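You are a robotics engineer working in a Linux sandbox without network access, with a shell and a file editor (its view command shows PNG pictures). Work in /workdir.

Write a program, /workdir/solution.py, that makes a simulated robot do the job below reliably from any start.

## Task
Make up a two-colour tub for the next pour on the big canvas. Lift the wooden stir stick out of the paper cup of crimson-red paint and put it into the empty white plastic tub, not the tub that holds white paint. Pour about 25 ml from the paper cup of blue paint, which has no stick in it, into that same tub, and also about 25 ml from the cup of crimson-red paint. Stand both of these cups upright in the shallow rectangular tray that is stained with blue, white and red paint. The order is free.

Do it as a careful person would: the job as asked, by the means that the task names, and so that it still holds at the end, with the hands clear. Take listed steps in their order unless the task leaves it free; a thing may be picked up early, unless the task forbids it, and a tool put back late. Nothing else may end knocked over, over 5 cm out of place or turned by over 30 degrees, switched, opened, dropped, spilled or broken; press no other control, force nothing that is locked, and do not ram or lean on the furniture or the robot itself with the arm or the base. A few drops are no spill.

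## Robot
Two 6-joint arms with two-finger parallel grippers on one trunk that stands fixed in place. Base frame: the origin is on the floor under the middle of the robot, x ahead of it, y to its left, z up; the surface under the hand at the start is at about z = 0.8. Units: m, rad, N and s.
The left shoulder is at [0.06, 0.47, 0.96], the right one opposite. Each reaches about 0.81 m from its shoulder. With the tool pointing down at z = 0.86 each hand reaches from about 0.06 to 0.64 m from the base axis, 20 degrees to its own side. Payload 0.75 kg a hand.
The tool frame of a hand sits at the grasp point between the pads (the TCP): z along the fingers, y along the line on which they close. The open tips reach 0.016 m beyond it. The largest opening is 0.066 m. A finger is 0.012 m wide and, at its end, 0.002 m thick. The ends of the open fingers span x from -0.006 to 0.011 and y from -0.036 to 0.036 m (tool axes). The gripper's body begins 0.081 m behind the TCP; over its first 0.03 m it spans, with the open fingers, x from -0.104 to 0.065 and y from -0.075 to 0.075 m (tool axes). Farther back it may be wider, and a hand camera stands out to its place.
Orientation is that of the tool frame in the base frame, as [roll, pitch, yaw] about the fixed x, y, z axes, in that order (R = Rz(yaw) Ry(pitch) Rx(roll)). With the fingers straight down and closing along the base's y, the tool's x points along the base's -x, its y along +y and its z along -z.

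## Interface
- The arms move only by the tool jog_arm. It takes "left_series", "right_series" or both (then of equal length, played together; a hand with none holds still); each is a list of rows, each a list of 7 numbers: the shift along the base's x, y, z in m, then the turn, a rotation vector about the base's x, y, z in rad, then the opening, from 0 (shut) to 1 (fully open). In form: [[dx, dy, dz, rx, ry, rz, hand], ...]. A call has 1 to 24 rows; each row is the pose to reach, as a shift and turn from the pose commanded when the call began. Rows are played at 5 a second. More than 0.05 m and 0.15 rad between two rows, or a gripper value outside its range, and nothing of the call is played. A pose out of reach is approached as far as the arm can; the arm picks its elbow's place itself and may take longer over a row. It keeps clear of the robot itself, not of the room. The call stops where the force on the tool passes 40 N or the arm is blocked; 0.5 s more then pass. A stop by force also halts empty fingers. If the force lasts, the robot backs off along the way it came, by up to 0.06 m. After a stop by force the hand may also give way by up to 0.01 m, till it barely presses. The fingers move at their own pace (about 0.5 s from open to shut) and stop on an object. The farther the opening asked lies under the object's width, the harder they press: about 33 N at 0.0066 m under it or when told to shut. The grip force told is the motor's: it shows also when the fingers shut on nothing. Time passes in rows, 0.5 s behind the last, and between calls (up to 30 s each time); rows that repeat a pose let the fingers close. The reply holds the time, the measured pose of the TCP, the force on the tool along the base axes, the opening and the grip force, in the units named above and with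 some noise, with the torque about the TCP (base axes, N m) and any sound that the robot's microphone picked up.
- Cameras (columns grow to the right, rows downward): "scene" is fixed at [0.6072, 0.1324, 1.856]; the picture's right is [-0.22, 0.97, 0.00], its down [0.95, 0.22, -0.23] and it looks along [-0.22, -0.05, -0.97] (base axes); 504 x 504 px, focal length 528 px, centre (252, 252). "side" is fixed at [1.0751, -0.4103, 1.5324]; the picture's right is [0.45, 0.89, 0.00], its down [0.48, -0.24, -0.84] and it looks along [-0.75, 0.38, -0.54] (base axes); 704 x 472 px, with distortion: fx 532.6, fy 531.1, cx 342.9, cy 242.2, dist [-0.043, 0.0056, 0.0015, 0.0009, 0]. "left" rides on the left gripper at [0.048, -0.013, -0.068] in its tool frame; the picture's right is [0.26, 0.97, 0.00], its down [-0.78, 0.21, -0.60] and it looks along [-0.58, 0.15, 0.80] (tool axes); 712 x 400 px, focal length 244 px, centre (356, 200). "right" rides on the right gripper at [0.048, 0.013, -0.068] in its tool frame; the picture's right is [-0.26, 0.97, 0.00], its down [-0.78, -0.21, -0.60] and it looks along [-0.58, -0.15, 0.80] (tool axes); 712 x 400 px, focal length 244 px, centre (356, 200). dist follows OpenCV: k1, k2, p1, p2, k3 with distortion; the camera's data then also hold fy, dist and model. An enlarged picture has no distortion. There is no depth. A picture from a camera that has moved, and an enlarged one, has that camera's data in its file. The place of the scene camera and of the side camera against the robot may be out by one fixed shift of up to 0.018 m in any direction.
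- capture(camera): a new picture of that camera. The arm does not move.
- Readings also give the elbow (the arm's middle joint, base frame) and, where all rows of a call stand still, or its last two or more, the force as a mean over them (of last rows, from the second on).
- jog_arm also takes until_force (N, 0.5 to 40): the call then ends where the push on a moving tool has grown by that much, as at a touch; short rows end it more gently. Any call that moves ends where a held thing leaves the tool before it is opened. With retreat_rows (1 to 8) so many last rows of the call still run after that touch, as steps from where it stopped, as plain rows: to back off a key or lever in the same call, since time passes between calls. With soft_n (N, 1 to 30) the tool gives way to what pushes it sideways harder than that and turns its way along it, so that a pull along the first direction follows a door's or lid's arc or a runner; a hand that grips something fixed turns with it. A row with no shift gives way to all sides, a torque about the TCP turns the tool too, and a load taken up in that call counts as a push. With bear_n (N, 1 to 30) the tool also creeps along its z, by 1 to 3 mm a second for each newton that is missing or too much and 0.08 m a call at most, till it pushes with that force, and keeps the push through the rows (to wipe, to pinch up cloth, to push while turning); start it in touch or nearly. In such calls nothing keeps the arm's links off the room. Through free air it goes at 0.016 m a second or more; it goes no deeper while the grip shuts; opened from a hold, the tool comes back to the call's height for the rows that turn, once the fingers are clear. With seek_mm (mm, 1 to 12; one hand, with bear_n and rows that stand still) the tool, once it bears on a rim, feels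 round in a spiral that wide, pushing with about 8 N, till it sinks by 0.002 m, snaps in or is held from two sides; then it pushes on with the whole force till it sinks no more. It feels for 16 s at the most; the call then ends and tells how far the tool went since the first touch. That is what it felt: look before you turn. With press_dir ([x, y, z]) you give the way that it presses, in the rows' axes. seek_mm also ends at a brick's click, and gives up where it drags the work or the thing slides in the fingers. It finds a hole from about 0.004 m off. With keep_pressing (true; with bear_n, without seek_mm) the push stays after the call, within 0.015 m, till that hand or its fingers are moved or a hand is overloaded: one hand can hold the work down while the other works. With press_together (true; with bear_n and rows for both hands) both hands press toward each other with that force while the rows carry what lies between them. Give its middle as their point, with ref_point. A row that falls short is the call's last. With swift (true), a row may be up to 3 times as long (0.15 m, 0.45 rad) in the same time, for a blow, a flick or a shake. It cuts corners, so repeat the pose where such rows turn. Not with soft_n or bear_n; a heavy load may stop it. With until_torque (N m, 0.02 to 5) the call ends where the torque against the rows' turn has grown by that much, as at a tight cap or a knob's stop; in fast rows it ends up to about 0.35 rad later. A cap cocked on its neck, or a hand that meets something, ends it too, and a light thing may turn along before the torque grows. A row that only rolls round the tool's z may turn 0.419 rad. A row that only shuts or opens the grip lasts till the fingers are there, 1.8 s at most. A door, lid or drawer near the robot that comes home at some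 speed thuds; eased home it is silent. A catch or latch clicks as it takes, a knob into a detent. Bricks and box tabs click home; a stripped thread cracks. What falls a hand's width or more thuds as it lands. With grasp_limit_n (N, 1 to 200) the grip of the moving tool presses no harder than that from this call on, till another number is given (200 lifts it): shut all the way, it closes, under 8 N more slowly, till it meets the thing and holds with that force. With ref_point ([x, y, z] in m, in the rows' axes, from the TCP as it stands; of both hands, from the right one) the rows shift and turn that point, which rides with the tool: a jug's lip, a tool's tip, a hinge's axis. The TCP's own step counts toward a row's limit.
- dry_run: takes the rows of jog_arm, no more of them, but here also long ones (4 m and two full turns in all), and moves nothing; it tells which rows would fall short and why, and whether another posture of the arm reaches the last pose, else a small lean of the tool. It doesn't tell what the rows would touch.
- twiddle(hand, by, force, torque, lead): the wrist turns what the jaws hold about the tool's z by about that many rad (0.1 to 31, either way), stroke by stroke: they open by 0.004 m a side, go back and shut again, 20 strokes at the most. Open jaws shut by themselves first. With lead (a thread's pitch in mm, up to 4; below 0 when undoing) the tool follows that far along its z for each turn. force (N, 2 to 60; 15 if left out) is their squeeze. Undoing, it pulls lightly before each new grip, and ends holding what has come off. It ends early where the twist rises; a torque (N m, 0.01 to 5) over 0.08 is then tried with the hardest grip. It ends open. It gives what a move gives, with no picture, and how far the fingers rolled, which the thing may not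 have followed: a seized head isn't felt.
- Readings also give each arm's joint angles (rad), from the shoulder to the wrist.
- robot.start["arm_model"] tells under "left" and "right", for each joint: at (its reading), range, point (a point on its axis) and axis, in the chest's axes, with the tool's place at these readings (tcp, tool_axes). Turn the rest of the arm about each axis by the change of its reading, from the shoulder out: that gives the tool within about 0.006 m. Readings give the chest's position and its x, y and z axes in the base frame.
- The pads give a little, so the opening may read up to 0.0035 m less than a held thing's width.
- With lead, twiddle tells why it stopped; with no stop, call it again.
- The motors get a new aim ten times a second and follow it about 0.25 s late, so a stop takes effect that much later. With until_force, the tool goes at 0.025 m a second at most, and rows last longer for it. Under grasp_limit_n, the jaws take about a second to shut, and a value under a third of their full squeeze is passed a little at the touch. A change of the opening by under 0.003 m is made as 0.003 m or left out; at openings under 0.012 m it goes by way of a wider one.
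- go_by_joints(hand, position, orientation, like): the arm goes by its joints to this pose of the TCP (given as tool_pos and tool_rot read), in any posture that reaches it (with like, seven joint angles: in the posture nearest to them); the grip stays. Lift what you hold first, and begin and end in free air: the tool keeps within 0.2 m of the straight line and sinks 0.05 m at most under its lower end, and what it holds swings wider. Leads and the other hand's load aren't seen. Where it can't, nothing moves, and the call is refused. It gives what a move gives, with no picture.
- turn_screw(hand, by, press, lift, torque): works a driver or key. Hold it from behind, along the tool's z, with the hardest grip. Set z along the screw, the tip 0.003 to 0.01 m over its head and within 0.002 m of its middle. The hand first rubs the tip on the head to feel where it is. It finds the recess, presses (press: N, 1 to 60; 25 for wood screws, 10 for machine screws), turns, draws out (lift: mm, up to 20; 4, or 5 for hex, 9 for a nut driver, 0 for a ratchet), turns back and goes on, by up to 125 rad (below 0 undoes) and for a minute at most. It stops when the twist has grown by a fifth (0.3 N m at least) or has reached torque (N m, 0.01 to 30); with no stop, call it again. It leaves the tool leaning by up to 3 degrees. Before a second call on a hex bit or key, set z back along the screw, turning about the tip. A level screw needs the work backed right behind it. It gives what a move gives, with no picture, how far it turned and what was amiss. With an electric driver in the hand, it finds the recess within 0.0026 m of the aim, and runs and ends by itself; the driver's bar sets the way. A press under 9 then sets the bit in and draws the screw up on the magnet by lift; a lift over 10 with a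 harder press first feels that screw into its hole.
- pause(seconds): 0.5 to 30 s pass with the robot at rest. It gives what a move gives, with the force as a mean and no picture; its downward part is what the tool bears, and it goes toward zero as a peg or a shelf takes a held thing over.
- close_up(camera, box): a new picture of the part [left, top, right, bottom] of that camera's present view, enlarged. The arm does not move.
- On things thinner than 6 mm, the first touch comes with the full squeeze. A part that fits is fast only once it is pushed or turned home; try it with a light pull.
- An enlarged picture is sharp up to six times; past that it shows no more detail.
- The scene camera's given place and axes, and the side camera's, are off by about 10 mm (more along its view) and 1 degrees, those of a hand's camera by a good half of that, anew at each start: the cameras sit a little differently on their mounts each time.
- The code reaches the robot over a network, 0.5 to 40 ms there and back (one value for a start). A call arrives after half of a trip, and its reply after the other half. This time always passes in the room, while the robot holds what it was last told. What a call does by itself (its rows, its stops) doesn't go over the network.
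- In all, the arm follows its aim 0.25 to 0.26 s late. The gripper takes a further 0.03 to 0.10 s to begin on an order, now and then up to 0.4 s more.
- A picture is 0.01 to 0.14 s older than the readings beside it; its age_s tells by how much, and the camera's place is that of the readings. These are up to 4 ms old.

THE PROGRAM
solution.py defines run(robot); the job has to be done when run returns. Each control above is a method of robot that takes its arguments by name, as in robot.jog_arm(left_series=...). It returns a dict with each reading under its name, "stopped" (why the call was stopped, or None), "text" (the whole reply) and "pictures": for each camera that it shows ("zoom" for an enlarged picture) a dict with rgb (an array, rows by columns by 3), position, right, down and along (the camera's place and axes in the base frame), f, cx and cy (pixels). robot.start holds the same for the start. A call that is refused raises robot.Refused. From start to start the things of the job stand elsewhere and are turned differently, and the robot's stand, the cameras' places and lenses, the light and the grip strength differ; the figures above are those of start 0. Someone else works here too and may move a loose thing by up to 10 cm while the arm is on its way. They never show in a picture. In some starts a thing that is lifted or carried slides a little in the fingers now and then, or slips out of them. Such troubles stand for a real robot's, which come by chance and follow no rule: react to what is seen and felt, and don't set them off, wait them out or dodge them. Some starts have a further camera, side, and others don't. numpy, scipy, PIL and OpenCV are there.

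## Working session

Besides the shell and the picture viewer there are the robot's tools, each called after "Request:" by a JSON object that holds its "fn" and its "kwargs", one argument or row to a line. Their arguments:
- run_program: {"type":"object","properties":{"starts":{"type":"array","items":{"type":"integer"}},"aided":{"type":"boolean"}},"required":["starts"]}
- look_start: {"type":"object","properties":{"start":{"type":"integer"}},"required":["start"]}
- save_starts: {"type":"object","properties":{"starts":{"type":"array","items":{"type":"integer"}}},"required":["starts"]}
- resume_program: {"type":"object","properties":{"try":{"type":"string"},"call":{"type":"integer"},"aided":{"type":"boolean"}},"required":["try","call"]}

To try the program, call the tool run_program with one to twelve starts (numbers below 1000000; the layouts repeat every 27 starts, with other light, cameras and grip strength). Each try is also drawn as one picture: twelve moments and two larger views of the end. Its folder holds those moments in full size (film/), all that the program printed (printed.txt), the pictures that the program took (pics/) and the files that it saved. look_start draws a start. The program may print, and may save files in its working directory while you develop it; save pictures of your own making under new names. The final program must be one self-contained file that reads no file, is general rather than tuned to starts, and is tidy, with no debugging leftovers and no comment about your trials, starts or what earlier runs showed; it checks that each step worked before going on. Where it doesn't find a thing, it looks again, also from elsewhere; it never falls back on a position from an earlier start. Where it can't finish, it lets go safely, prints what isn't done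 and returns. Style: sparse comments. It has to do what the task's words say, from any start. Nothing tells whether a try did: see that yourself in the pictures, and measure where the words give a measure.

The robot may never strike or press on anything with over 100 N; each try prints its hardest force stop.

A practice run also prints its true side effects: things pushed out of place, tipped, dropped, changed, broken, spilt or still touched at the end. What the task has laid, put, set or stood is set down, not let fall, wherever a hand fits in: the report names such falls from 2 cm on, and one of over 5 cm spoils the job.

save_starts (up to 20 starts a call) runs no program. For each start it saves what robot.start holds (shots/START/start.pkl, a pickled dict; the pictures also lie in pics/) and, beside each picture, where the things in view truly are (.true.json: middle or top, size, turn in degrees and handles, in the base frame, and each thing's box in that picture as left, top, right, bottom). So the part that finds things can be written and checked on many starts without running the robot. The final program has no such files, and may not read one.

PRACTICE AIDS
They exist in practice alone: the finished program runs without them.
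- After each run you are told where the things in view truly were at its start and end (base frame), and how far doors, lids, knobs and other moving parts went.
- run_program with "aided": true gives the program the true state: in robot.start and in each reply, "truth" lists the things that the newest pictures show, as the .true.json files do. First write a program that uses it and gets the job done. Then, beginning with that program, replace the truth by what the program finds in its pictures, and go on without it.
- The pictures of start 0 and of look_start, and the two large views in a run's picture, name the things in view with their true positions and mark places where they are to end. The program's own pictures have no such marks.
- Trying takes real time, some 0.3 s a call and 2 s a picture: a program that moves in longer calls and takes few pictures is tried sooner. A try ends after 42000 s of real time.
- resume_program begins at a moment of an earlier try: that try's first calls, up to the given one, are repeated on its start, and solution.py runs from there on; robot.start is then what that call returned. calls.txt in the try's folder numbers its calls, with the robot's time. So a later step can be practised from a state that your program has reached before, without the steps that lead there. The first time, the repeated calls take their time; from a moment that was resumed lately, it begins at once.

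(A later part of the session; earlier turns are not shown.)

```bash
cd /workdir; cat dev/p5_find.py
```

```text
# ---------------------------------------------------------------- finding things

DISC = np.vstack([circle(n) * r for n, r in ((4, 0.2), (8, 0.5), (12, 0.75))])


def bead_score(view, vessel, rims_of, guess, blur=0.8):
    """Scores rims by both edges of their bead, which is brighter than the wall inside it."""
    light, content = np.sqrt(view.smooth(blur).mean(2)), view.colour(vessel.content, blur)
    rim = rims_of(guess[None])[0]
    shown = view.at(view.clear, rim[None])[0] > 0.9
    half = np.array([view.scale(point) for point in rim[shown]])[:, None] * vessel.bead / 2

    def score(guesses):
        pixels = view.project(rims_of(guesses))
        out, pixels = normals(pixels)[:, shown], pixels[:, shown]
        outer, inner = (lookup(light, pixels + out * (edge + blur)) - lookup(light, pixels + out * (edge - blur))
                        for edge in (half, -half))
        bare = 1 - 0.5 * lookup(content, pixels - out * (half + 3))
        return ((np.sqrt(np.abs(outer) + 0.002) + np.sqrt(np.maximum(inner, 0) + 0.002)) * bare).mean(1)

    return score


def find_rim(view, vessel, near, span):
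    """The middle of a standing vessel's rim within span of near, and how sure that is (0 to 1)."""
    scale = view.scale(near)
    blur = max(1.0, 0.0012 * scale)
    edges, content = view.edges(blur, 0.012), view.colour(vessel.content)
    ring = circle(40)[::-1] * (vessel.radius - vessel.bead / 2)
    distance = norm(near - view.pose.p)
    cell, depth = blur / scale * 1.2, 0.005 + view.doubt * distance
    # From aside the tub's floor does not show; no other tub can stand so near its place.
    known = vessel is TUB and np.max(span) < 0.04

    def middles(guesses):
        flat = near + guesses * [1, 1, 0]
        return (flat + (flat - view.pose.p) * guesses[:, 2:] / distance)[:, None]

    def likeness(guesses):
        middle = middles(guesses)
        pixels = view.project(middle + ring)
        shown = np.maximum(lookup(view.clear, pixels).mean(1), 0.6)
        disc = view.project(middle + DISC * vessel.radius)
        inside = lookup(content, disc).mean(1) / np.maximum(lookup(view.clear, disc).mean(1), 0.5)
        white = 1 - lookup(content, pixels).mean(1) / shown
        return (traced(edges, pixels).mean(1) / shown * ramp(inside + known, -0.01, 0.15) * ramp(white, 0.4, 0.75)
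                - 0.06 * (guesses[:, 2] / depth) ** 2)

    count = np.prod(np.broadcast_to(span, 2) * 2 / cell) * max(1, depth * vessel.radius / distance / cell)
    guess, sure = search(likeness, np.zeros(3), [*np.broadcast_to(span, 2), depth], int(min(count, 90000)) + 2000)
    if sure > 0.3:
        fine = circle(120)[::-1] * (vessel.radius - vessel.bead / 2)
        score = bead_score(view, vessel, lambda guesses: middles(guesses) + fine, guess)
        guess, _ = search(lambda guesses: score(guesses) - 0.01 * (guesses[:, 2] / depth) ** 2,
                          guess, [2 * cell, 2 * cell, depth], 1500)
    return middles(guess[None])[0, 0], sure


def tub_is_at(view, rim):
    """Whether the tub's dark floor, ringed by its white wall, shows under this rim."""
    floor = at_height(rim, TABLE + 0.005)
    shade, clear = view.colour("shade"), view.clear - view.colour("wood")
    inside = np.vstack([circle(n) * r for n, r in ((8, 0.012), (16, 0.024), (32, 0.036))])
    wall = circle(48) * 0.049 + UP * 0.01

    def score(guesses):
        middles = floor + np.pad(guesses, ((0, 0), (0, 1)))[:, None]
        dark = [view.at(shade, middles + points).mean(1) / np.maximum(view.at(clear, middles + points).mean(1), 0.2)
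                for points in (inside, wall)]
        return dark[0] - dark[1] - (guesses ** 2).sum(1) / 0.15 ** 2

    shift, sure = search(score, np.zeros(2), [0.05, 0.05], 1500, 4)
    DBG.log("floor", shift, round(sure, 2))  #D
    return sure > 0.25 and norm(shift) < 0.028


def find_held(view, cup, hold, roll):
    """The hold that the picture shows; the view is in the tool frame and hold is the expected one.

    The pads fix the cup's roll against them, so once known it need not be sought again.
    """
    expected = hold.inv()

    def changes(guesses):
        R = Rotation.from_rotvec(guesses[:, 3:] @ np.eye(3)[:2]).as_matrix()
        return guesses[:, :3] + hold.p - R @ hold.p, R

    def rims_of(guesses, count=120):
        p, R = changes(guesses)
        return expected.apply(p[:, None] + circle(count)[::-1] * (cup.radius - cup.bead / 2) @ R.transpose(0, 2, 1))

    def strain(guesses):
        return ((guesses / [0.03, 0.004, 0.03, 0.15, 1.2]) ** 2).sum(1)

    blur = view.scale(expected.p) * 0.0009
    edges, paint = view.edges(blur, 0.012), view.colour(cup.content)

    def likeness(guesses):
        pixels = view.project(rims_of(guesses, 60))
        shown = np.maximum(lookup(view.clear, pixels).mean(1), 0.45)
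        painted = lookup(paint, pixels - normals(pixels) * blur).mean(1) / shown
        return (traced(edges, pixels).mean(1) / shown - 1.5 * np.maximum(painted - 0.12, 0)
                - 0.2 * strain(guesses) - 0.12 * np.tanh(20 * strain(guesses * [1, 0, 1, 0, 1])))

    guess, sure = search(likeness, np.zeros(5), [0.016, 0.004, 0.016, roll, 0.5], 16000, 12)
    for blur, span in ((1.5, 1.0), (0.8, 0.4)):
        score = bead_score(view, cup, rims_of, guess, blur)
        guess, _ = search(lambda g: score(g) - 0.03 * strain(g), guess,
                          np.array([0.003, 0.002, 0.005, roll / 3, 0.12]) * span, 2000, 14)
    p, R = changes(guess[None])
    return (expected @ Pose(p[0], R[0])).inv(), sure


def stick_score(view, frames_of, ended=True):
    """Scores stick poses by wood inside their clean half and none round it."""
    along = np.array([0.004, 0.008, 0.015, 0.025, 0.035, 0.045, 0.055, 0.07])
    wood = view.colour("wood")

    def score(guesses):
        tops, R = frames_of(guesses)

        def pixels(points):
            return view.project(tops[:, None] + points @ R.transpose(0, 2, 1))

        inside = pixels(lattice((-0.004, 0, 0.004), [0], along))
        ends = pixels(lattice([0], [0], (-0.002, -0.004, -0.006)))
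        beside = []
        for side in (-1, 1):
            edge, middle = (pixels(lattice([side * x], [0], along[1:])) for x in (STICK_WIDTH / 2, 0))
            out = normals(edge)
            out *= np.sign((out * (edge - middle)).sum(-1, keepdims=True) + side * 1e-6)
            beside.append(edge + out * (1 + 0.001 * view.scale(tops[0])))
        shown = np.maximum(lookup(view.clear, inside).mean(1), 0.6)
        return (lookup(wood, inside).mean(1) / shown - 0.4 * ended * lookup(wood, ends).mean(1)
                - 0.6 * lookup(wood, np.hstack(beside)).mean(1))

    return score


def find_leaning(view, vessel, rim):
    """The pose of the stick that leans in a vessel (origin at its clean end), or None."""
    def frames_of(guesses):
        toward, tilt, ahead, aside = guesses.T
        c, s, tilt = np.cos(toward), np.sin(toward), tilt + vessel.lean
        ahead = ahead - vessel.floor + STICK_LENGTH * np.cos(tilt)
        rise = 0.005 - vessel.height + STICK_LENGTH * np.sin(tilt)
        return rim + np.stack([c * ahead - s * aside, s * ahead + c * aside, rise], 1), stick_axes(toward, tilt)

    score = stick_score(view, frames_of)
    guess, sure = search(lambda g: score(g) - ((g[:, 1:] / [0.5, 0.03, 0.03]) ** 2).sum(1),
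                         np.zeros(4), [3.3, 0.15, 0.006, 0.01], 8000, 10)
    tops, R = frames_of(guess[None])
    DBG.log("leaning", vessel.name, tops[0], np.degrees(guess[0]).round(), round(sure, 2))  #D
    return Pose(tops[0], R[0]) if sure > 0.6 else None


def stick_in_hand(view, hold):
    """Whether the stick shows between the fingers; the view is in the tool frame."""
    stick = hold.inv()

    def frames_of(guesses):
        R = Rotation.from_rotvec(guesses[:, :3]).as_matrix() @ stick.R
        return R[..., 2] * 0.025 + guesses[:, 3:], R

    _, sure = search(stick_score(view, frames_of, False), np.zeros(6), [0.08, 0.4, 0.08, 0.008, 0.003, 0.005], 3000)
    DBG.log("in hand", round(sure, 2))  #D
    return sure > 0.5


def rectangle(size, count, part=0.9):
    """The four sides of a level rectangle."""
    corners = np.array([[1, 1, 0], [-1, 1, 0], [-1, -1, 0], [1, -1, 0]]) * [size[0] / 2, size[1] / 2, 0]
    along = np.linspace(1 - part, 1 + part, count)[:, None] / 2
    return np.array([a + (b - a) * along for a, b in zip(corners, np.roll(corners, -1, 0))])


def laid(points, near, guesses):
    """The points turned about z by each guess's last number and shifted from near by the rest."""
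    x, y, z = points.reshape(-1, 3).T
    c, s = np.cos(guesses[:, 3:]), np.sin(guesses[:, 3:])
    return np.stack([c * x - s * y, s * x + c * y, z + 0 * c], -1) + (near + guesses[:, :3])[:, None]


def sides_traced(view, edges, sides, near, guesses):
    """How well edges run along the visible part of each side, and how much of it is visible."""
    pixels = view.project(laid(sides, near, guesses)).reshape(len(guesses), 4, -1, 2)
    found = [traced(edges, pixels[:, k]).mean(1) for k in range(4)]
    shown = [lookup(view.clear, pixels[:, k]).mean(1) for k in range(4)]
    return np.array(found), np.array(shown)


def find_tray(view, near, span):
    """The middle of the tray's rim, the heading of its long side, and how sure that is."""
    stain, scale = view.colour("stain"), view.scale(near)
    floor = lattice(np.linspace(-0.08, 0.08, 7), np.linspace(-0.05, 0.05, 5), [TRAY_FLOOR - TRAY.height])
    around = rectangle(np.add(TRAY_SIZE, 0.03), 6) - UP * TRAY.height / 2
    rim = rectangle(np.subtract(TRAY_SIZE, 0.002), 12)

    def share(points, guesses):
        pixels = view.project(laid(points, near, guesses))
        return lookup(stain, pixels).mean(1) / np.maximum(lookup(view.clear, pixels).mean(1), 0.4)

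    def scorer(blur):
        edges = view.edges(blur, 0.06)

        def score(guesses):
            found, shown = sides_traced(view, edges, rim, near, guesses)
            return (found.mean(0) / np.maximum(shown.mean(0), 0.6) * ramp(share(floor, guesses), 0, 0.25)
                    * ramp(share(around, guesses), 0.35, 0.05))
        return score

    span = np.broadcast_to(span, 2)
    guess, _ = search(scorer(0.004 * scale), np.zeros(4), [*span, 0.002, math.pi / 2],
                      int(np.prod(span) * 8e5) + 4000, 10)
    guess, sure = search(scorer(max(1.0, 0.0015 * scale)), guess, [0.015, 0.015, 0.015, 0.12], 4000, 10)
    return near + guess[:3], guess[3], sure


def find(view, thing, near, span):
    """The pose of a standing thing's rim within span of near, or None."""
    if thing is TRAY:
        # A wrong fit may borrow two of the tray's sides, so the best fit far around has to be the near one.
        middle, yaw, sure = find_tray(view, near, np.maximum(span, 0.13))
        found = sure > 0.5 and np.all(np.abs(middle - near)[:2] < np.add(span, 0.005))
    else:
        (middle, sure), yaw = find_rim(view, thing, near, span), 0.0
        found = sure > 0.65
    DBG.log("find", thing.name, middle, round(sure, 2), found)  #D
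    return Pose(middle, rz(yaw)) if found else None


def find_canvas(view, beside):
    """The big canvas, which is whiter or gaudier than the table and covers none of the points beside it."""
    near = np.array([0.85, -0.1, TABLE + CANVAS_HEIGHT])
    rows, columns = np.nonzero(view.colour("violet") > 0.5)
    painted = view.onto(np.stack([columns, rows], 1), near[2])[::len(rows) // 150 + 1] if len(rows) else near[None]
    rgb = view.smooth(0.8)
    showy = np.log(rgb.max(2) + 0.1) + 3 * (rgb.max(2) - rgb.min(2))

    def covers(guesses, points, margin):
        d, c, s = points - near - guesses[:, None, :3], np.cos(guesses[:, 3:]), np.sin(guesses[:, 3:])
        return ((np.abs(d[..., 0] * c + d[..., 1] * s) < CANVAS_SIZE[0] / 2 + margin)
                & (np.abs(d[..., 1] * c - d[..., 0] * s) < CANVAS_SIZE[1] / 2 + margin))

    def scorer(gap):
        inner, outer = (rectangle(np.add(CANVAS_SIZE, 2 * margin), 40, 0.97) for margin in (-gap, gap))

        def score(guesses):
            a, b = (view.project(laid(sides, near, guesses)) for sides in (inner, outer))
            shown = lookup(view.clear, a) * lookup(view.clear, b) > 0.99
            steps = (ramp(lookup(showy, a) - lookup(showy, b), 0.02, 0.08) - 0.3) * shown
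            covered = ramp(covers(guesses, painted, 0.01).mean(1), 0.3, 0.8)
            return 4 * steps.mean(1) + covered - 1 - covers(guesses, np.array(beside), 0.02).any(1)
        return score

    guess, _ = search(scorer(0.008), [0, 0, 0, math.pi / 2], [0.15, 0.25, 0.002, 0.15], 30000, 10)
    guess, _ = search(scorer(0.004), guess, [0.012, 0.012, 0.002, 0.03], 2000)
    return Solid(near + guess[:3], near[2], 0.0, (CANVAS_SIZE[0] / 2, CANVAS_SIZE[1] / 2), guess[3])


# ---------------------------------------------------------------- the paint in a cup

INNER_RIM, INNER_FOOT, INNER_DEPTH = 0.034, 0.0245, 0.074
INNER_TAPER = (INNER_RIM - INNER_FOOT) / INNER_DEPTH


def volume(up, level):
    """Millilitres in a cup under the plane up . x = level (cup frame)."""
    depth = (np.arange(300) + 0.5) / 300 * INNER_DEPTH
    radius = INNER_RIM - INNER_TAPER * depth
    cut = np.clip((level + up[2] * depth) / max(norm(up[:2]), 1e-6) / radius, -1, 1)
    area = radius ** 2 * (np.arccos(-cut) + cut * np.sqrt(1 - cut ** 2))
    return float(area.mean() * INNER_DEPTH * 1e6)


def brim_tilt(millilitres):
    """The tilt at which so much paint reaches the lip."""
    return brentq(lambda tilt: volume(rx(tilt)[:, 2], -INNER_RIM * math.sin(tilt))
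                  - np.clip(millilitres, 10, 180), 0.01, 1.5)


def pool_radius(depth):
    """The tub's inner radius so far under its rim."""
    return 0.0525 - 0.101 * depth


def pool_volume(depth):
    """Millilitres in the tub up to so far under its rim."""
    return math.pi / 0.303 * (pool_radius(depth) ** 3 - pool_radius(TUB.height) ** 3) * 1e6


def find_pool(view, rim):
    """How far under the tub's rim its paint or floor lies, by the outline's size; None if it is not there."""
    scale, ring = view.scale(rim - UP * TUB.height), circle(180)[::-1]

    def middles(guesses):
        flat = rim + guesses * [1, 1, 0] - UP * (TUB.height - 0.008)
        return flat + (view.pose.p - flat) * guesses[:, 2:] / (view.pose.p[2] - flat[:, 2:])

    def scorer(blur):
        light = np.sqrt(view.smooth(blur)[..., 1])

        def score(guesses):
            middle = middles(guesses)
            pixels = view.project(middle[:, None] + ring * pool_radius(rim[2] - middle[:, 2:, None]))
            out = normals(pixels) * blur
            return np.tanh((lookup(light, pixels + out) - lookup(light, pixels - out)) / 0.15).mean(1)
        return score

    def misfit(middle, edge):
        radii = np.linalg.norm((view.onto(edge, middle[2]) - middle)[:, :2], axis=1)
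        return (radii - pool_radius(rim[2] - middle[2])) / 0.0001

    guess, _ = search(scorer(0.002 * scale), np.zeros(3), [0.02, 0.02, 0.02], 5000)
    guess, _ = search(scorer(0.0007 * scale), guess, [0.004, 0.004, 0.014], 4000)
    middle, light = middles(guess[None])[0], view.smooth(0.0003 * scale)[..., 1]
    for band in (0.0015, 0.0015):
        radii = pool_radius(rim[2] - middle[2]) + np.linspace(-band, band, 61)
        profiles = view.at(light, middle + ring * radii[:, None, None])
        edge = view.project(middle + ring * radii[2:-2][(profiles[4:] - profiles[:-4]).argmax(0), None])
        middle = least_squares(misfit, middle, loss="cauchy", x_scale=0.001, args=(edge,)).x
    offset, sure = middle - rim, np.mean(np.abs(misfit(middle, edge)) < 3)
    DBG.log("pool", offset * 1000, sure)  #D
    return -offset[2] if sure > 0.45 and norm(offset[:2]) < 0.014 and -0.116 < offset[2] < -0.07 else None


def find_paint(view, cup, up):
    """The paint's plane in a tilted cup, from its edge on the lip's side; the view is in the cup's frame."""
    turns = heading(-up) - np.linspace(-1.2, 1.2, 81)
    ring = np.stack([np.cos(turns), np.sin(turns), 0 * turns], 1)
    rgb = view.smooth(view.f[0] / 400)
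    pale = np.log(rgb[..., 1 if cup is RED else 0] / (rgb.max(2) + 0.02) + 0.25)
    paint = view.colour(cup.content)

    def planes(guesses):
        ups = Rotation.from_rotvec(guesses[:, 1:] * UP).apply(up)
        return ups, guesses[:, 0] * (up[2] - INNER_TAPER * norm(up[:2])) - INNER_RIM * norm(up[:2])

    def score(guesses):
        ups, levels = planes(guesses)
        side = ups @ ring.T
        z = (levels[:, None] - INNER_RIM * side) / np.maximum(ups[:, 2:] + INNER_TAPER * side, 0.05)
        pixels = view.project(ring * (INNER_RIM + INNER_TAPER * z)[..., None] + z[..., None] * UP)
        out = normals(pixels) * view.f[0] / 250
        step = np.clip(lookup(pale, pixels + out) - lookup(pale, pixels - out), -0.2, 0.8)
        usable = (z < -0.001) * lookup(view.clear, pixels) * lookup(paint, pixels - 2 * out)
        weight = np.cos(turns - turns[40]) ** 2
        return (step * usable) @ weight / weight.sum() - 0.1 * guesses[:, 1] ** 2

    guess, sure = search(score, [-0.022, 0.0], [0.022, 0.25], 3000, 8)
    ups, levels = planes(guess[None])
    return ups[0], float(levels[0]), sure
```

```bash
cd /workdir; cat dev/p1_base.py dev/p4_view.py
```

```text
"""Two-colour tub: stick into the empty tub, 25 ml each of blue and crimson, both cups into the tray.

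A cup is wider than the jaws, so it is pinched by its wall with the hand camera looking into it.
The paint's edge on the cup's wall tells how far to tilt; its rise in the tub tells how much was poured.
"""
import copy
import math
from dataclasses import dataclass

import cv2
import numpy as np
from scipy.optimize import brentq, least_squares
from scipy.spatial.transform import Rotation

TABLE = 0.8
CUP_HEIGHT, CUP_RIM, CUP_FOOT = 0.078, 0.0355, 0.025
TRAY_SIZE, TRAY_FLOOR = (0.19, 0.125), 0.004
STICK_LENGTH, STICK_WIDTH = 0.15, 0.015
CANVAS_SIZE, CANVAS_HEIGHT = (0.61, 0.457), 0.108
DOSE = 25.0

UP = np.array([0.0, 0.0, 1.0])


@dataclass(frozen=True)
class Thing:
    """For a round vessel also its rim, its colour inside, and the foot and slope of a stick leaning in it."""
    name: str
    height: float
    radius: float = 0.0
    bead: float = 0.0
    content: str = ""
    floor: float = 0.0
    lean: float = 0.0


RED = Thing("crimson cup", CUP_HEIGHT, CUP_RIM, 0.0017, "red", 0.022, 0.96)
BLUE = Thing("blue cup", CUP_HEIGHT, CUP_RIM, 0.0017, "blue", 0.022, 0.96)
TUB = Thing("empty tub", 0.108, 0.0535, 0.001, "shade", 0.04, 0.85)
TRAY = Thing("tray", 0.022)
STICK = Thing("stir stick", 0.002)
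CUPS = (BLUE, RED)


class Trouble(Exception):
    """A step did not work out."""


# ---------------------------------------------------------------- geometry

def rx(a):
    c, s = math.cos(a), math.sin(a)
    return np.array([[1, 0, 0], [0, c, -s], [0, s, c]])


def ry(a):
    c, s = math.cos(a), math.sin(a)
    return np.array([[c, 0, s], [0, 1, 0], [-s, 0, c]])


def rz(a):
    c, s = math.cos(a), math.sin(a)
    return np.array([[c, -s, 0], [s, c, 0], [0, 0, 1]])


def rot(v):
    return cv2.Rodrigues(np.asarray(v, float))[0]


def rotvec(R):
    return Rotation.from_matrix(R).as_rotvec()


def norm(v):
    return float(np.linalg.norm(v))


def unit(v):
    return np.asarray(v, float) / norm(v)


def wrap(a):
    return (a + math.pi) % (2 * math.pi) - math.pi


def heading(v):
    return math.atan2(v[1], v[0])


def at_height(p, z):
    return np.array([p[0], p[1], z])


def align(a, b):
    """The least rotation that takes direction a to direction b."""
    c = np.cross(a, b)
    return rot(c / max(norm(c), 1e-12) * math.atan2(norm(c), np.dot(a, b)))


def circle(n):
    a = np.arange(n) * 2 * math.pi / n
    return np.stack([np.cos(a), np.sin(a), 0 * a], 1)


@dataclass
class Pose:
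    p: np.ndarray
    R: np.ndarray

    def __matmul__(self, other):
        return Pose(self.p + self.R @ other.p, self.R @ other.R)

    def inv(self):
        return Pose(-self.R.T @ self.p, self.R.T)

    def apply(self, points):
        return np.asarray(points) @ self.R.T + self.p

    def shifted(self, d):
        return Pose(self.p + d, self.R)

    def back(self, distance):
        return self.shifted(-self.R[:, 2] * distance)


def tool_frame(azimuth, pitch, roll):
    """Fingers toward azimuth, pitched down; roll pi puts the hand camera on top."""
    return rz(azimuth) @ ry(pitch) @ rx(roll) @ ry(math.pi / 2)


# ---------------------------------------------------------------- pictures

def camera_pose(picture):
    R = np.array([picture["right"], picture["down"], picture["along"]]).T
    return Pose(np.array(picture["position"]), Rotation.from_matrix(R).as_matrix())


class View:
    """A white-balanced picture, the pose of its camera, and by what angle that pose may be off."""

    def __init__(self, picture, pose=None):
        self.pose = pose or camera_pose(picture)
        self.f = np.array([picture["f"], picture.get("fy") or picture["f"]])
        self.centre = np.array([picture["cx"], picture["cy"]]) - 0.5
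        rgb = picture["rgb"].astype(np.float32)
        if picture.get("dist") is not None:
            K = np.array([[self.f[0], 0, self.centre[0]], [0, self.f[1], self.centre[1]], [0, 0, 1]])
            rgb = cv2.undistort(rgb, K, np.array(picture["dist"], float))
        grey = rgb.min(2)
        bright = rgb[::3, ::3][grey[::3, ::3] >= np.median(grey)] + 1
        cast = np.median(bright / bright.mean(1, keepdims=True), axis=0)
        self.rgb = rgb / (cast * np.percentile(bright.mean(1), 75)).astype(np.float32)
        self.clear = np.ones(grey.shape, np.float32)
        self.doubt = 0.035

    def project(self, points):
        local = (np.asarray(points, np.float32) - self.pose.p.astype(np.float32)) @ self.pose.R.astype(np.float32)
        return (local[..., :2] / np.maximum(local[..., 2:], 0.005) * self.f + self.centre).astype(np.float32)

    def onto(self, pixels, z):
        """Where the rays through these pixels meet the height z."""
        flat = (np.asarray(pixels) - self.centre) / self.f
        rays = np.concatenate([flat, np.ones_like(flat[..., :1])], -1) @ self.pose.R.T
        return self.pose.p + rays * (z - self.pose.p[2]) / rays[..., 2:]

    def scale(self, point):
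        """Pixels per metre at this point."""
        return self.f[0] / max((point - self.pose.p) @ self.pose.R[:, 2], 0.01)

    def box(self, points):
        """The part of the picture that holds these points."""
        pixels, size = self.project(points), self.clear.shape[::-1]
        low = np.clip(pixels.min(0) - 6, 0, np.subtract(size, 40))
        return [int(v) for v in (*low, *np.clip(pixels.max(0) + 6, low + 40, size))]

    def at(self, image, points):
        return lookup(image, self.project(points))

    def smooth(self, blur):
        return cv2.GaussianBlur(self.rgb, (0, 0), blur)

    def colour(self, name, blur=0.8):
        """From 0 to 1: how much each pixel looks like the named stuff."""
        r, g, b = cv2.split(self.smooth(blur))
        if name == "red":
            like = ramp((r - np.maximum(1.3 * g, b)) / (r + 0.03), 0.25, 0.5)
        elif name == "blue":
            like = ramp((b - np.maximum(1.3 * r, g)) / (b + 0.03), 0.25, 0.45)
        elif name == "stain":
            like = ramp((b - r) / (b + 0.1), 0.25, 0.45)
        elif name == "violet":
            like = ramp((np.minimum(r, b) - g) / (b + 0.2), 0.05, 0.15)
        elif name == "wood":
            like = ramp((g - b) / (r + 0.1), 0.1, 0.2) * ramp((r - g) / (r + 0.1), 0.02, 0.08)
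        else:
            like = ramp(g, 0.5, 0.3)
        return like * self.clear

    def outline(self, points):
        return cv2.convexHull(np.clip(self.project(points), -5000, 5000).astype(np.int32))

    def without(self, *bodies):
        """The view with whatever these sets of points cover blanked out."""
        view = copy.copy(self)
        view.clear = self.clear.copy()
        for points in bodies:
            if np.all((points - self.pose.p) @ self.pose.R[:, 2] > 0):
                cv2.fillConvexPoly(view.clear, self.outline(points), 0)
        return view

    def edges(self, blur, faint):
        """Each pixel's edge direction as a doubled angle, of length 1 for a clear edge."""
        log = np.log(self.smooth(blur) + 0.15)
        gx, gy = (cv2.Sobel(log, -1, *order, scale=blur / 8) for order in ((1, 0), (0, 1)))
        xx, yy, xy = (gx * gx).mean(2), (gy * gy).mean(2), (gx * gy).mean(2)
        weight = self.clear / (xx + yy + faint ** 2)
        return np.dstack([(yy - xx) * weight, -2 * xy * weight])


def ramp(value, zero, one):
    return np.clip((value - zero) / (one - zero), 0, 1)


def lookup(image, pixels):
    return cv2.remap(image, pixels.astype(np.float32), None, cv2.INTER_LINEAR)


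def tangents(pixels):
    t = np.gradient(pixels, axis=-2)
    return t / (np.linalg.norm(t, axis=-1, keepdims=True) + 1e-9)


def normals(pixels):
    return tangents(pixels)[..., ::-1] * [1, -1]


def traced(edges, pixels):
    """How well the picture's edges run along each curve, point by point."""
    t, e = tangents(pixels), lookup(edges, pixels)
    return e[..., 0] * (t[..., 0] ** 2 - t[..., 1] ** 2) + e[..., 1] * 2 * t[..., 0] * t[..., 1]


def search(score, middle, span, first=3000, rounds=7):
    """The parameters within middle ± span that score best, and their score."""
    random = np.random.default_rng(0)
    low, high = np.subtract(middle, span), np.add(middle, span)
    pool = np.vstack([middle, random.uniform(low, high, (first, len(low)))])
    values = np.concatenate([score(part) for part in np.array_split(pool, first // 4000 + 1)])
    step = np.array(span) * first ** (-1 / len(low)) * 2
    for _ in range(rounds):
        order = np.argsort(-values)[:30]
        pool, values = pool[order], values[order]
        mixed = pool[random.integers(30, size=(3, 500))]
        fresh = mixed[0] + 0.5 * (mixed[1] - mixed[2]) * random.random((500, 1))
        fresh = np.clip(fresh + random.normal(size=fresh.shape) * step * random.random((500, 1)), low, high)
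        pool, values = np.vstack([pool, fresh]), np.concatenate([values, score(fresh)])
        step = step * 0.7
    return pool[values.argmax()], float(values.max())


# ---------------------------------------------------------------- the hand cameras

def finger_outlines(width, back=0.9):
    """Outer edge, tip and inner edge of each finger in the tool frame, running clockwise in the picture."""
    tip = np.array([[0.0088, 0.002, 0.016], [0.0088, 0, 0.016], [-0.001, 0, 0.016]]) + [0, width / 2, 0]
    outer, inner = np.array([0.0061, 0.0129, -0.03]), np.array([-0.0108, 0.0029, -0.03])
    edges = [np.linspace(tip[0] + outer * back, tip[0] + outer * 0.1, 12),
             np.linspace(tip[1], tip[2], 8)[1:-1],
             np.linspace(tip[2] + inner * 0.1, tip[2] + inner * back, 12)]
    return [edge * [1, -1, 1] for edge in edges] + [edge[::-1] for edge in edges[::-1]]


def find_mount(picture, tool, width):
    """Where the hand camera really sits in the tool frame, from where it sees the fingers."""
    view = View(picture, tool.inv() @ camera_pose(picture))
    light = view.smooth(1.0).max(2)

    def contrast(image, shifts, gap):
        steps = []
        for edge in finger_outlines(width):
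            pixels = view.project(edge - shifts[:, None])
            out = normals(pixels) * gap
            steps.append(lookup(image, pixels + out) - lookup(image, pixels - out))
        return np.hstack(steps)

    log = np.log(light + 0.1)
    shift, quality = search(lambda s: np.tanh(contrast(log, s, 3) / 0.6).mean(1), np.zeros(3), [0.024] * 3, 12000)
    shift, _ = search(lambda s: np.sqrt(np.maximum(contrast(light, s, 0.7), 0)).mean(1), shift, [0.005] * 3, 1000)
    return view.pose.shifted(shift), quality


def hand_view(picture, mount, width):
    """The hand camera's view in the tool frame, with the fingers blanked out."""
    view = View(picture, mount)
    edges = [view.project(edge).astype(np.int32) for edge in finger_outlines(width, 1.6)]
    rgb = view.smooth(2.0)
    hidden = ((rgb.max(2) < 0.3) & (rgb.max(2) < 1.4 * rgb.min(2) + 0.02)).astype(np.uint8)
    hidden[:max(0, min(edges[1][0, 1], edges[4][-1, 1]))] = 0
    for finger in (edges[:3], edges[3:]):
        cv2.fillPoly(hidden, [np.vstack(finger)], 1)
    view.clear -= cv2.dilate(hidden, np.ones((9, 9), np.uint8))
    return view
```

```bash
cd /workdir; cat dev/p2_arm.py; ls runs/035_start273 runs/035_start273/pics | head -150
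```

```text
# ---------------------------------------------------------------- arms

JOINTS = [0, 1, 3, 4, 5, 6]
PARKED = np.array([-0.3, -0.3, 1.5, 0.0, 1.8, 1.2])


class Kinematics:
    def __init__(self, start, hand):
        model = start["arm_model"][hand]
        points = np.array(model["point"])
        self.shoulder = np.array(start["chest position"]) + points[1]
        self.upper = norm(points[3] - points[1])
        self.fore = norm(points[5] - points[3])
        self.hand = norm(np.array(model["tcp"]) - points[5])
        self.sign = round(model["axis"][0][2])
        self.low, self.high = np.array(model["range"])[JOINTS].T
        elbow = rz(-self.sign * model["at"][0]) @ (points[3] - points[1])
        self.bend = math.atan2(elbow[0], elbow[2]) - model["at"][1]

    def forward(self, q):
        turn = rz(self.sign * q[0])
        fore = turn @ ry(q[1] + q[2] - math.pi / 2)
        wrist = self.shoulder + turn @ ry(q[1] + self.bend)[:, 2] * self.upper + fore[:, 0] * self.fore
        R = fore @ rx(self.sign * q[3]) @ tool_frame(0, q[4], self.sign * q[5])
        return Pose(wrist + R[:, 2] * self.hand, R)

    def inverse(self, pose):
        """Joint angles with the wrist bent down, well away from stops and singular postures."""
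        w = pose.p - pose.R[:, 2] * self.hand - self.shoulder
        c = (w @ w - self.upper ** 2 - self.fore ** 2) / (2 * self.upper * self.fore)
        if not -1 < c < math.cos(0.4):
            return None
        knee, azimuth = math.acos(c), heading(w)
        lean = math.atan2(math.hypot(w[0], w[1]), w[2]) - math.atan2(
            self.fore * math.sin(knee), self.upper + self.fore * c)
        M = (rz(azimuth) @ ry(lean + knee - math.pi / 2)).T @ pose.R @ ry(-math.pi / 2)
        q = np.array([self.sign * azimuth, lean - self.bend, knee + self.bend,
                      self.sign * math.atan2(M[1, 0], -M[2, 0]), math.acos(np.clip(M[0, 0], -1, 1)),
                      self.sign * math.atan2(M[0, 1], M[0, 2])])
        ok = q[4] > 0.15 and np.all(q > self.low + 0.03) and np.all(q < self.high - 0.03)
        return q if ok else None

    def ease(self, q):
        """How far a posture is from the arm's limits: 1 is comfortable, 0 barely usable."""
        if q is None:
            return -1.0
        stops = min(np.min(q - self.low), np.min(self.high - q))
        return min(1.0, (q[2] - self.bend - 0.5) / 0.4, (q[4] - 0.3) / 0.3, (stops - 0.12) / 0.2,
                   (2.2 - abs(q[3])) / 0.4)


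class Arm:
    def __init__(self, robot, hand):
        self.robot, self.hand = robot, hand
        self.kin = Kinematics(robot.start, hand)
        self.side = -self.kin.sign
        self.offsets, self.shift = np.zeros(6), np.zeros(3)
        self.opening = 1.0
        self.read(robot.start)
        self.friction = np.ones(6)
        self.aim, self.play = self.q.copy(), self.band(self.q) / 2
        self.mount = self.load = self.seen_width = self.origin = None
        self.hold = self.first_hold = self.meant_hold = None

    def read(self, reply):
        self.q = np.array(reply[self.hand + "_joint angles"])[JOINTS]
        self.width = reply[self.hand + "_gripper_width"]
        self.reading = Pose(np.array(reply[self.hand + "_tool_pos"]),
                            Rotation.from_euler("xyz", reply[self.hand + "_tool_rot"]).as_matrix())
        DBG.reply(self, reply)  #D

    @property
    def pose(self):
        """The reading, corrected by the joints' offsets and shifted to where the scene camera sees things."""
        error = self.kin.forward(self.q).inv() @ self.kin.forward(self.q + self.offsets)
        return (self.reading @ error).shifted(self.shift)

    @property
    def shoulder(self):
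        return self.kin.shoulder + self.shift

    def solve(self, pose):
        q = self.kin.inverse(pose.shifted(-self.shift))
        return None if q is None else q - self.offsets

    def ease(self, pose):
        return self.kin.ease(self.solve(pose))

    def band(self, q):
        """How far each joint's aim must turn back before friction lets the joint follow."""
        tool = self.kin.forward(q)
        reach = norm((tool.p - tool.R[:, 2] * 0.15 - self.kin.shoulder)[:2])
        return self.friction * np.array([0.005, 0.012 + 0.055 * reach, 0.013, 0.004, 0.005, 0.005])

    def send(self, aims, **options):
        origin, band = self.kin.forward(self.aim), self.band(aims[-1])
        rows, play = [], self.play
        for last, aim in zip([self.aim] + aims, aims):
            pose = self.kin.forward(aim)
            rows.append([*(pose.p - origin.p).tolist(), *rotvec(pose.R @ origin.R.T).tolist(), self.opening])
            play = np.clip(play - (aim - last), 0, self.band(aim))
        change = aims[-1] - self.aim
        expected = self.q + change + play - self.play
        reply = self.robot.jog_arm(**{self.hand + "_series": rows}, **options)
        self.read(reply)
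        if reply["stopped"]:
            self.aim, self.play = self.q.copy(), band / 2
            if "left the tool" in reply["stopped"]:
                self.load = None
            raise Trouble(f"the {self.hand} arm was stopped: {reply['stopped']}")
        for joint in (1, 2):
            crossed = (play - self.play)[joint] / band[joint]
            if abs(crossed) > 0.7 and np.abs(change).max() < 0.25:
                surprise = (self.q - expected)[joint] * np.sign(crossed) / band[joint]
                self.friction[joint] = np.clip(self.friction[joint] * (1 + 0.6 * surprise), 0.5, 2)
        self.aim, self.play = aims[-1], play

    def follow(self, path):
        """Play joint postures, leading each joint across its friction band."""
        offset = self.q - self.aim - self.play
        play, last, aims = self.play, self.q, [self.aim]
        for i, q in enumerate(path):
            ahead = path[min(i + 2, len(path) - 1)] - last
            goal = np.where(ahead > 0.002, 0, np.where(ahead < -0.002, self.band(q), play))
            play = goal if i == len(path) - 1 else play + np.clip(goal - play, -0.025, 0.025)
            last = q
            aims += self.split(aims[-1], q - offset - play)
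        rows = aims[1:]
        for part in np.array_split(np.array(rows), math.ceil(len(rows) / 24)):
            self.send(list(part))

    def split(self, a, b):
        A, B = self.kin.forward(a), self.kin.forward(b)
        n = max(1, math.ceil(max(norm(B.p - A.p) / 0.042, norm(rotvec(B.R @ A.R.T)) / 0.135)))
        return [a + (b - a) * k / n for k in range(1, n + 1)]

    def postures(self, poses):
        path = [self.solve(pose) for pose in poses]
        if any(q is None for q in path) or np.abs(np.diff([self.q] + path, axis=0)).max() > 0.6:
            raise Trouble(f"the {self.hand} arm cannot follow this path")
        return path

    def glide(self, goal, step=0.015):
        self.follow(self.postures(straight(self.pose, goal, step)))

    def settle(self, goal, within):
        """Nudge the aim until the readings agree with the goal."""
        q = self.postures([goal])[0]
        for _ in range(6):
            if norm(self.pose.p - goal.p) < within and norm(rotvec(self.pose.R @ goal.R.T)) < 0.025:
                return
            self.follow([(self.q + q) / 2, q])

    def reach(self, goal, step=0.015, within=0.002):
        self.glide(goal, step)
        self.settle(goal, within)
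        DBG.miss(self, goal)  #D

    def put(self, goal):
        """Lower the load to goal, or till it sinks no more."""
        try:
            self.glide(goal, 0.005)
            for _ in range(3):
                height = self.pose.p[2]
                if height < goal.p[2] + 0.002:
                    break
                self.glide(Pose(at_height(self.pose.p, goal.p[2]), self.pose.R))
                if self.pose.p[2] > height - 0.001:
                    break
        except Trouble:
            if norm(self.pose.p - goal.p) > 0.012:
                raise
        DBG.miss(self, goal)  #D

    def swing(self, q):
        """Move by the joints."""
        far = max(norm(self.kin.forward(q).p - self.reading.p) / 0.03, np.abs(q - self.q).max() / 0.1)
        self.follow([self.q + (q - self.q) * s for s in eased(far)])

    def go(self, goal):
        q = self.solve(goal)
        if q is None:
            raise Trouble(f"the {self.hand} arm cannot reach this pose")
        self.swing(q)

    def park(self):
        if np.abs(self.q - PARKED).max() > 0.1:
            self.swing(PARKED)

    def grip(self, opening, force=None, rows=3):
        self.opening = opening
        self.send([self.aim] * rows, **({"grasp_limit_n": force} if force else {}))

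    def wait(self, seconds):
        self.read(self.robot.pause(seconds=seconds))

    def find_camera(self):
        picture = self.robot.capture(camera=self.hand)["pictures"][self.hand]
        mount, sure = find_mount(picture, self.reading, self.width)
        DBG.log("mount", self.hand, mount.p, sure)  #D
        if sure < 0.5:
            raise Trouble(f"the {self.hand} camera does not show the fingers")
        self.mount = mount

    def window(self):
        """A view that tells only which pixels the fingers and a held cup leave free."""
        picture = self.robot.start["pictures"][self.hand]
        view = hand_view({**picture, "rgb": np.full_like(picture["rgb"], 255)}, self.mount, self.width)
        view.clear[int(view.project(UP * 0.016)[1]):] = 0
        return self.beside_cup(view)

    def beside_cup(self, view):
        return view.without(self.hold.inv().apply(CUP_POINTS * [1.08, 1.08, 1])) if self.load in CUPS else view

    def view(self, around=None, with_cup=False):
        """A picture from the hand; with points given in the tool frame, a close-up of them."""
        if around is None:
            reply = self.robot.capture(camera=self.hand)
        else:
            reply = self.robot.close_up(camera=self.hand, box=self.window().box(around))
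        DBG.pic(DBG.tag, reply, self)  #D
        view = hand_view(next(iter(reply["pictures"].values())), self.mount, self.width)
        if not with_cup:
            view = self.beside_cup(view)
        view.pose = self.pose @ self.mount
        return view

    def cup_view(self):
        """A close-up of the held cup, in the tool frame."""
        view = self.view(self.hold.inv().apply(circle(24) * (CUP_RIM + 0.006)), with_cup=True)
        view.pose = self.mount
        return view


def eased(steps):
    """Fractions of a move that starts and ends gently."""
    n = max(2, math.ceil(steps * 1.3))
    s = np.arange(1, n + 1) / n
    return s - 0.6 * np.sin(2 * math.pi * s) / (2 * math.pi)


def straight(a, b, step):
    turn = rotvec(b.R @ a.R.T)
    return [Pose(a.p + (b.p - a.p) * s, rot(turn * s) @ a.R)
            for s in eased(max(norm(b.p - a.p) / step, norm(turn) / (4 * step)))]

runs/035_start273:
calls.txt
film
film.png
pics
printed.txt
solution.py

runs/035_start273/pics:
000_left.json
000_left.png
000_right.json
000_right.png
000_scene.json
000_scene.png
000_side.json
000_side.png
002_left.json
002_left.png
005_right.json
005_right.png
006_scene.json
006_scene.png
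009_left.json
009_left.png
011_left.json
011_left.png
014_left.json
014_left.png
017_scene.json
017_scene.png
018_zoom.json
018_zoom.png
021_left.json
021_left.png
024_left.json
024_left.png
034_left.json
034_left.png
041_left.json
041_left.png
043_left.json
043_left.png
044_left.json
044_left.png
056_left.json
056_left.png
059_scene.json
059_scene.png
060_zoom.json
060_zoom.png
065_left.json
065_left.png
067_left.json
067_left.png
071_zoom.json
071_zoom.png
073_zoom.json
073_zoom.png
076_zoom.json
076_zoom.png
077_left.json
077_left.png
079_zoom.json
079_zoom.png
086_zoom.json
086_zoom.png
091_zoom.json
091_zoom.png
095_zoom.json
095_zoom.png
096_left.json
096_left.png
100_zoom.json
100_zoom.png
106_zoom.json
106_zoom.png
111_zoom.json
111_zoom.png
116_left.json
116_left.png
118_zoom.json
118_zoom.png
119_zoom.json
119_zoom.png
130_scene.json
130_scene.png
131_zoom.json
131_zoom.png
133_left.json
133_left.png
140_left.json
140_left.png
143_zoom.json
143_zoom.png
145_zoom.json
145_zoom.png
151_scene.json
151_scene.png
152_zoom.json
152_zoom.png
154_left.json
154_left.png
159_left.json
159_left.png
163_zoom.json
163_zoom.png
165_zoom.json
165_zoom.png
169_zoom.json
169_zoom.png
170_zoom.json
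170_zoom.png
179_scene.json
179_scene.png
180_zoom.json
180_zoom.png
182_left.json
182_left.png
190_left.json
190_left.png
195_zoom.json
195_zoom.png
197_zoom.json
197_zoom.png
199_left.json
199_left.png
202_zoom.json
202_zoom.png
206_zoom.json
206_zoom.png
210_zoom.json
210_zoom.png
214_zoom.json
214_zoom.png
215_left.json
215_left.png
219_zoom.json
219_zoom.png
224_zoom.json
224_zoom.png
230_zoom.json
230_zoom.png
236_zoom.json
236_zoom.png
238_zoom.json
238_zoom.png
244_zoom.json
244_zoom.png
250_zoom.json
```

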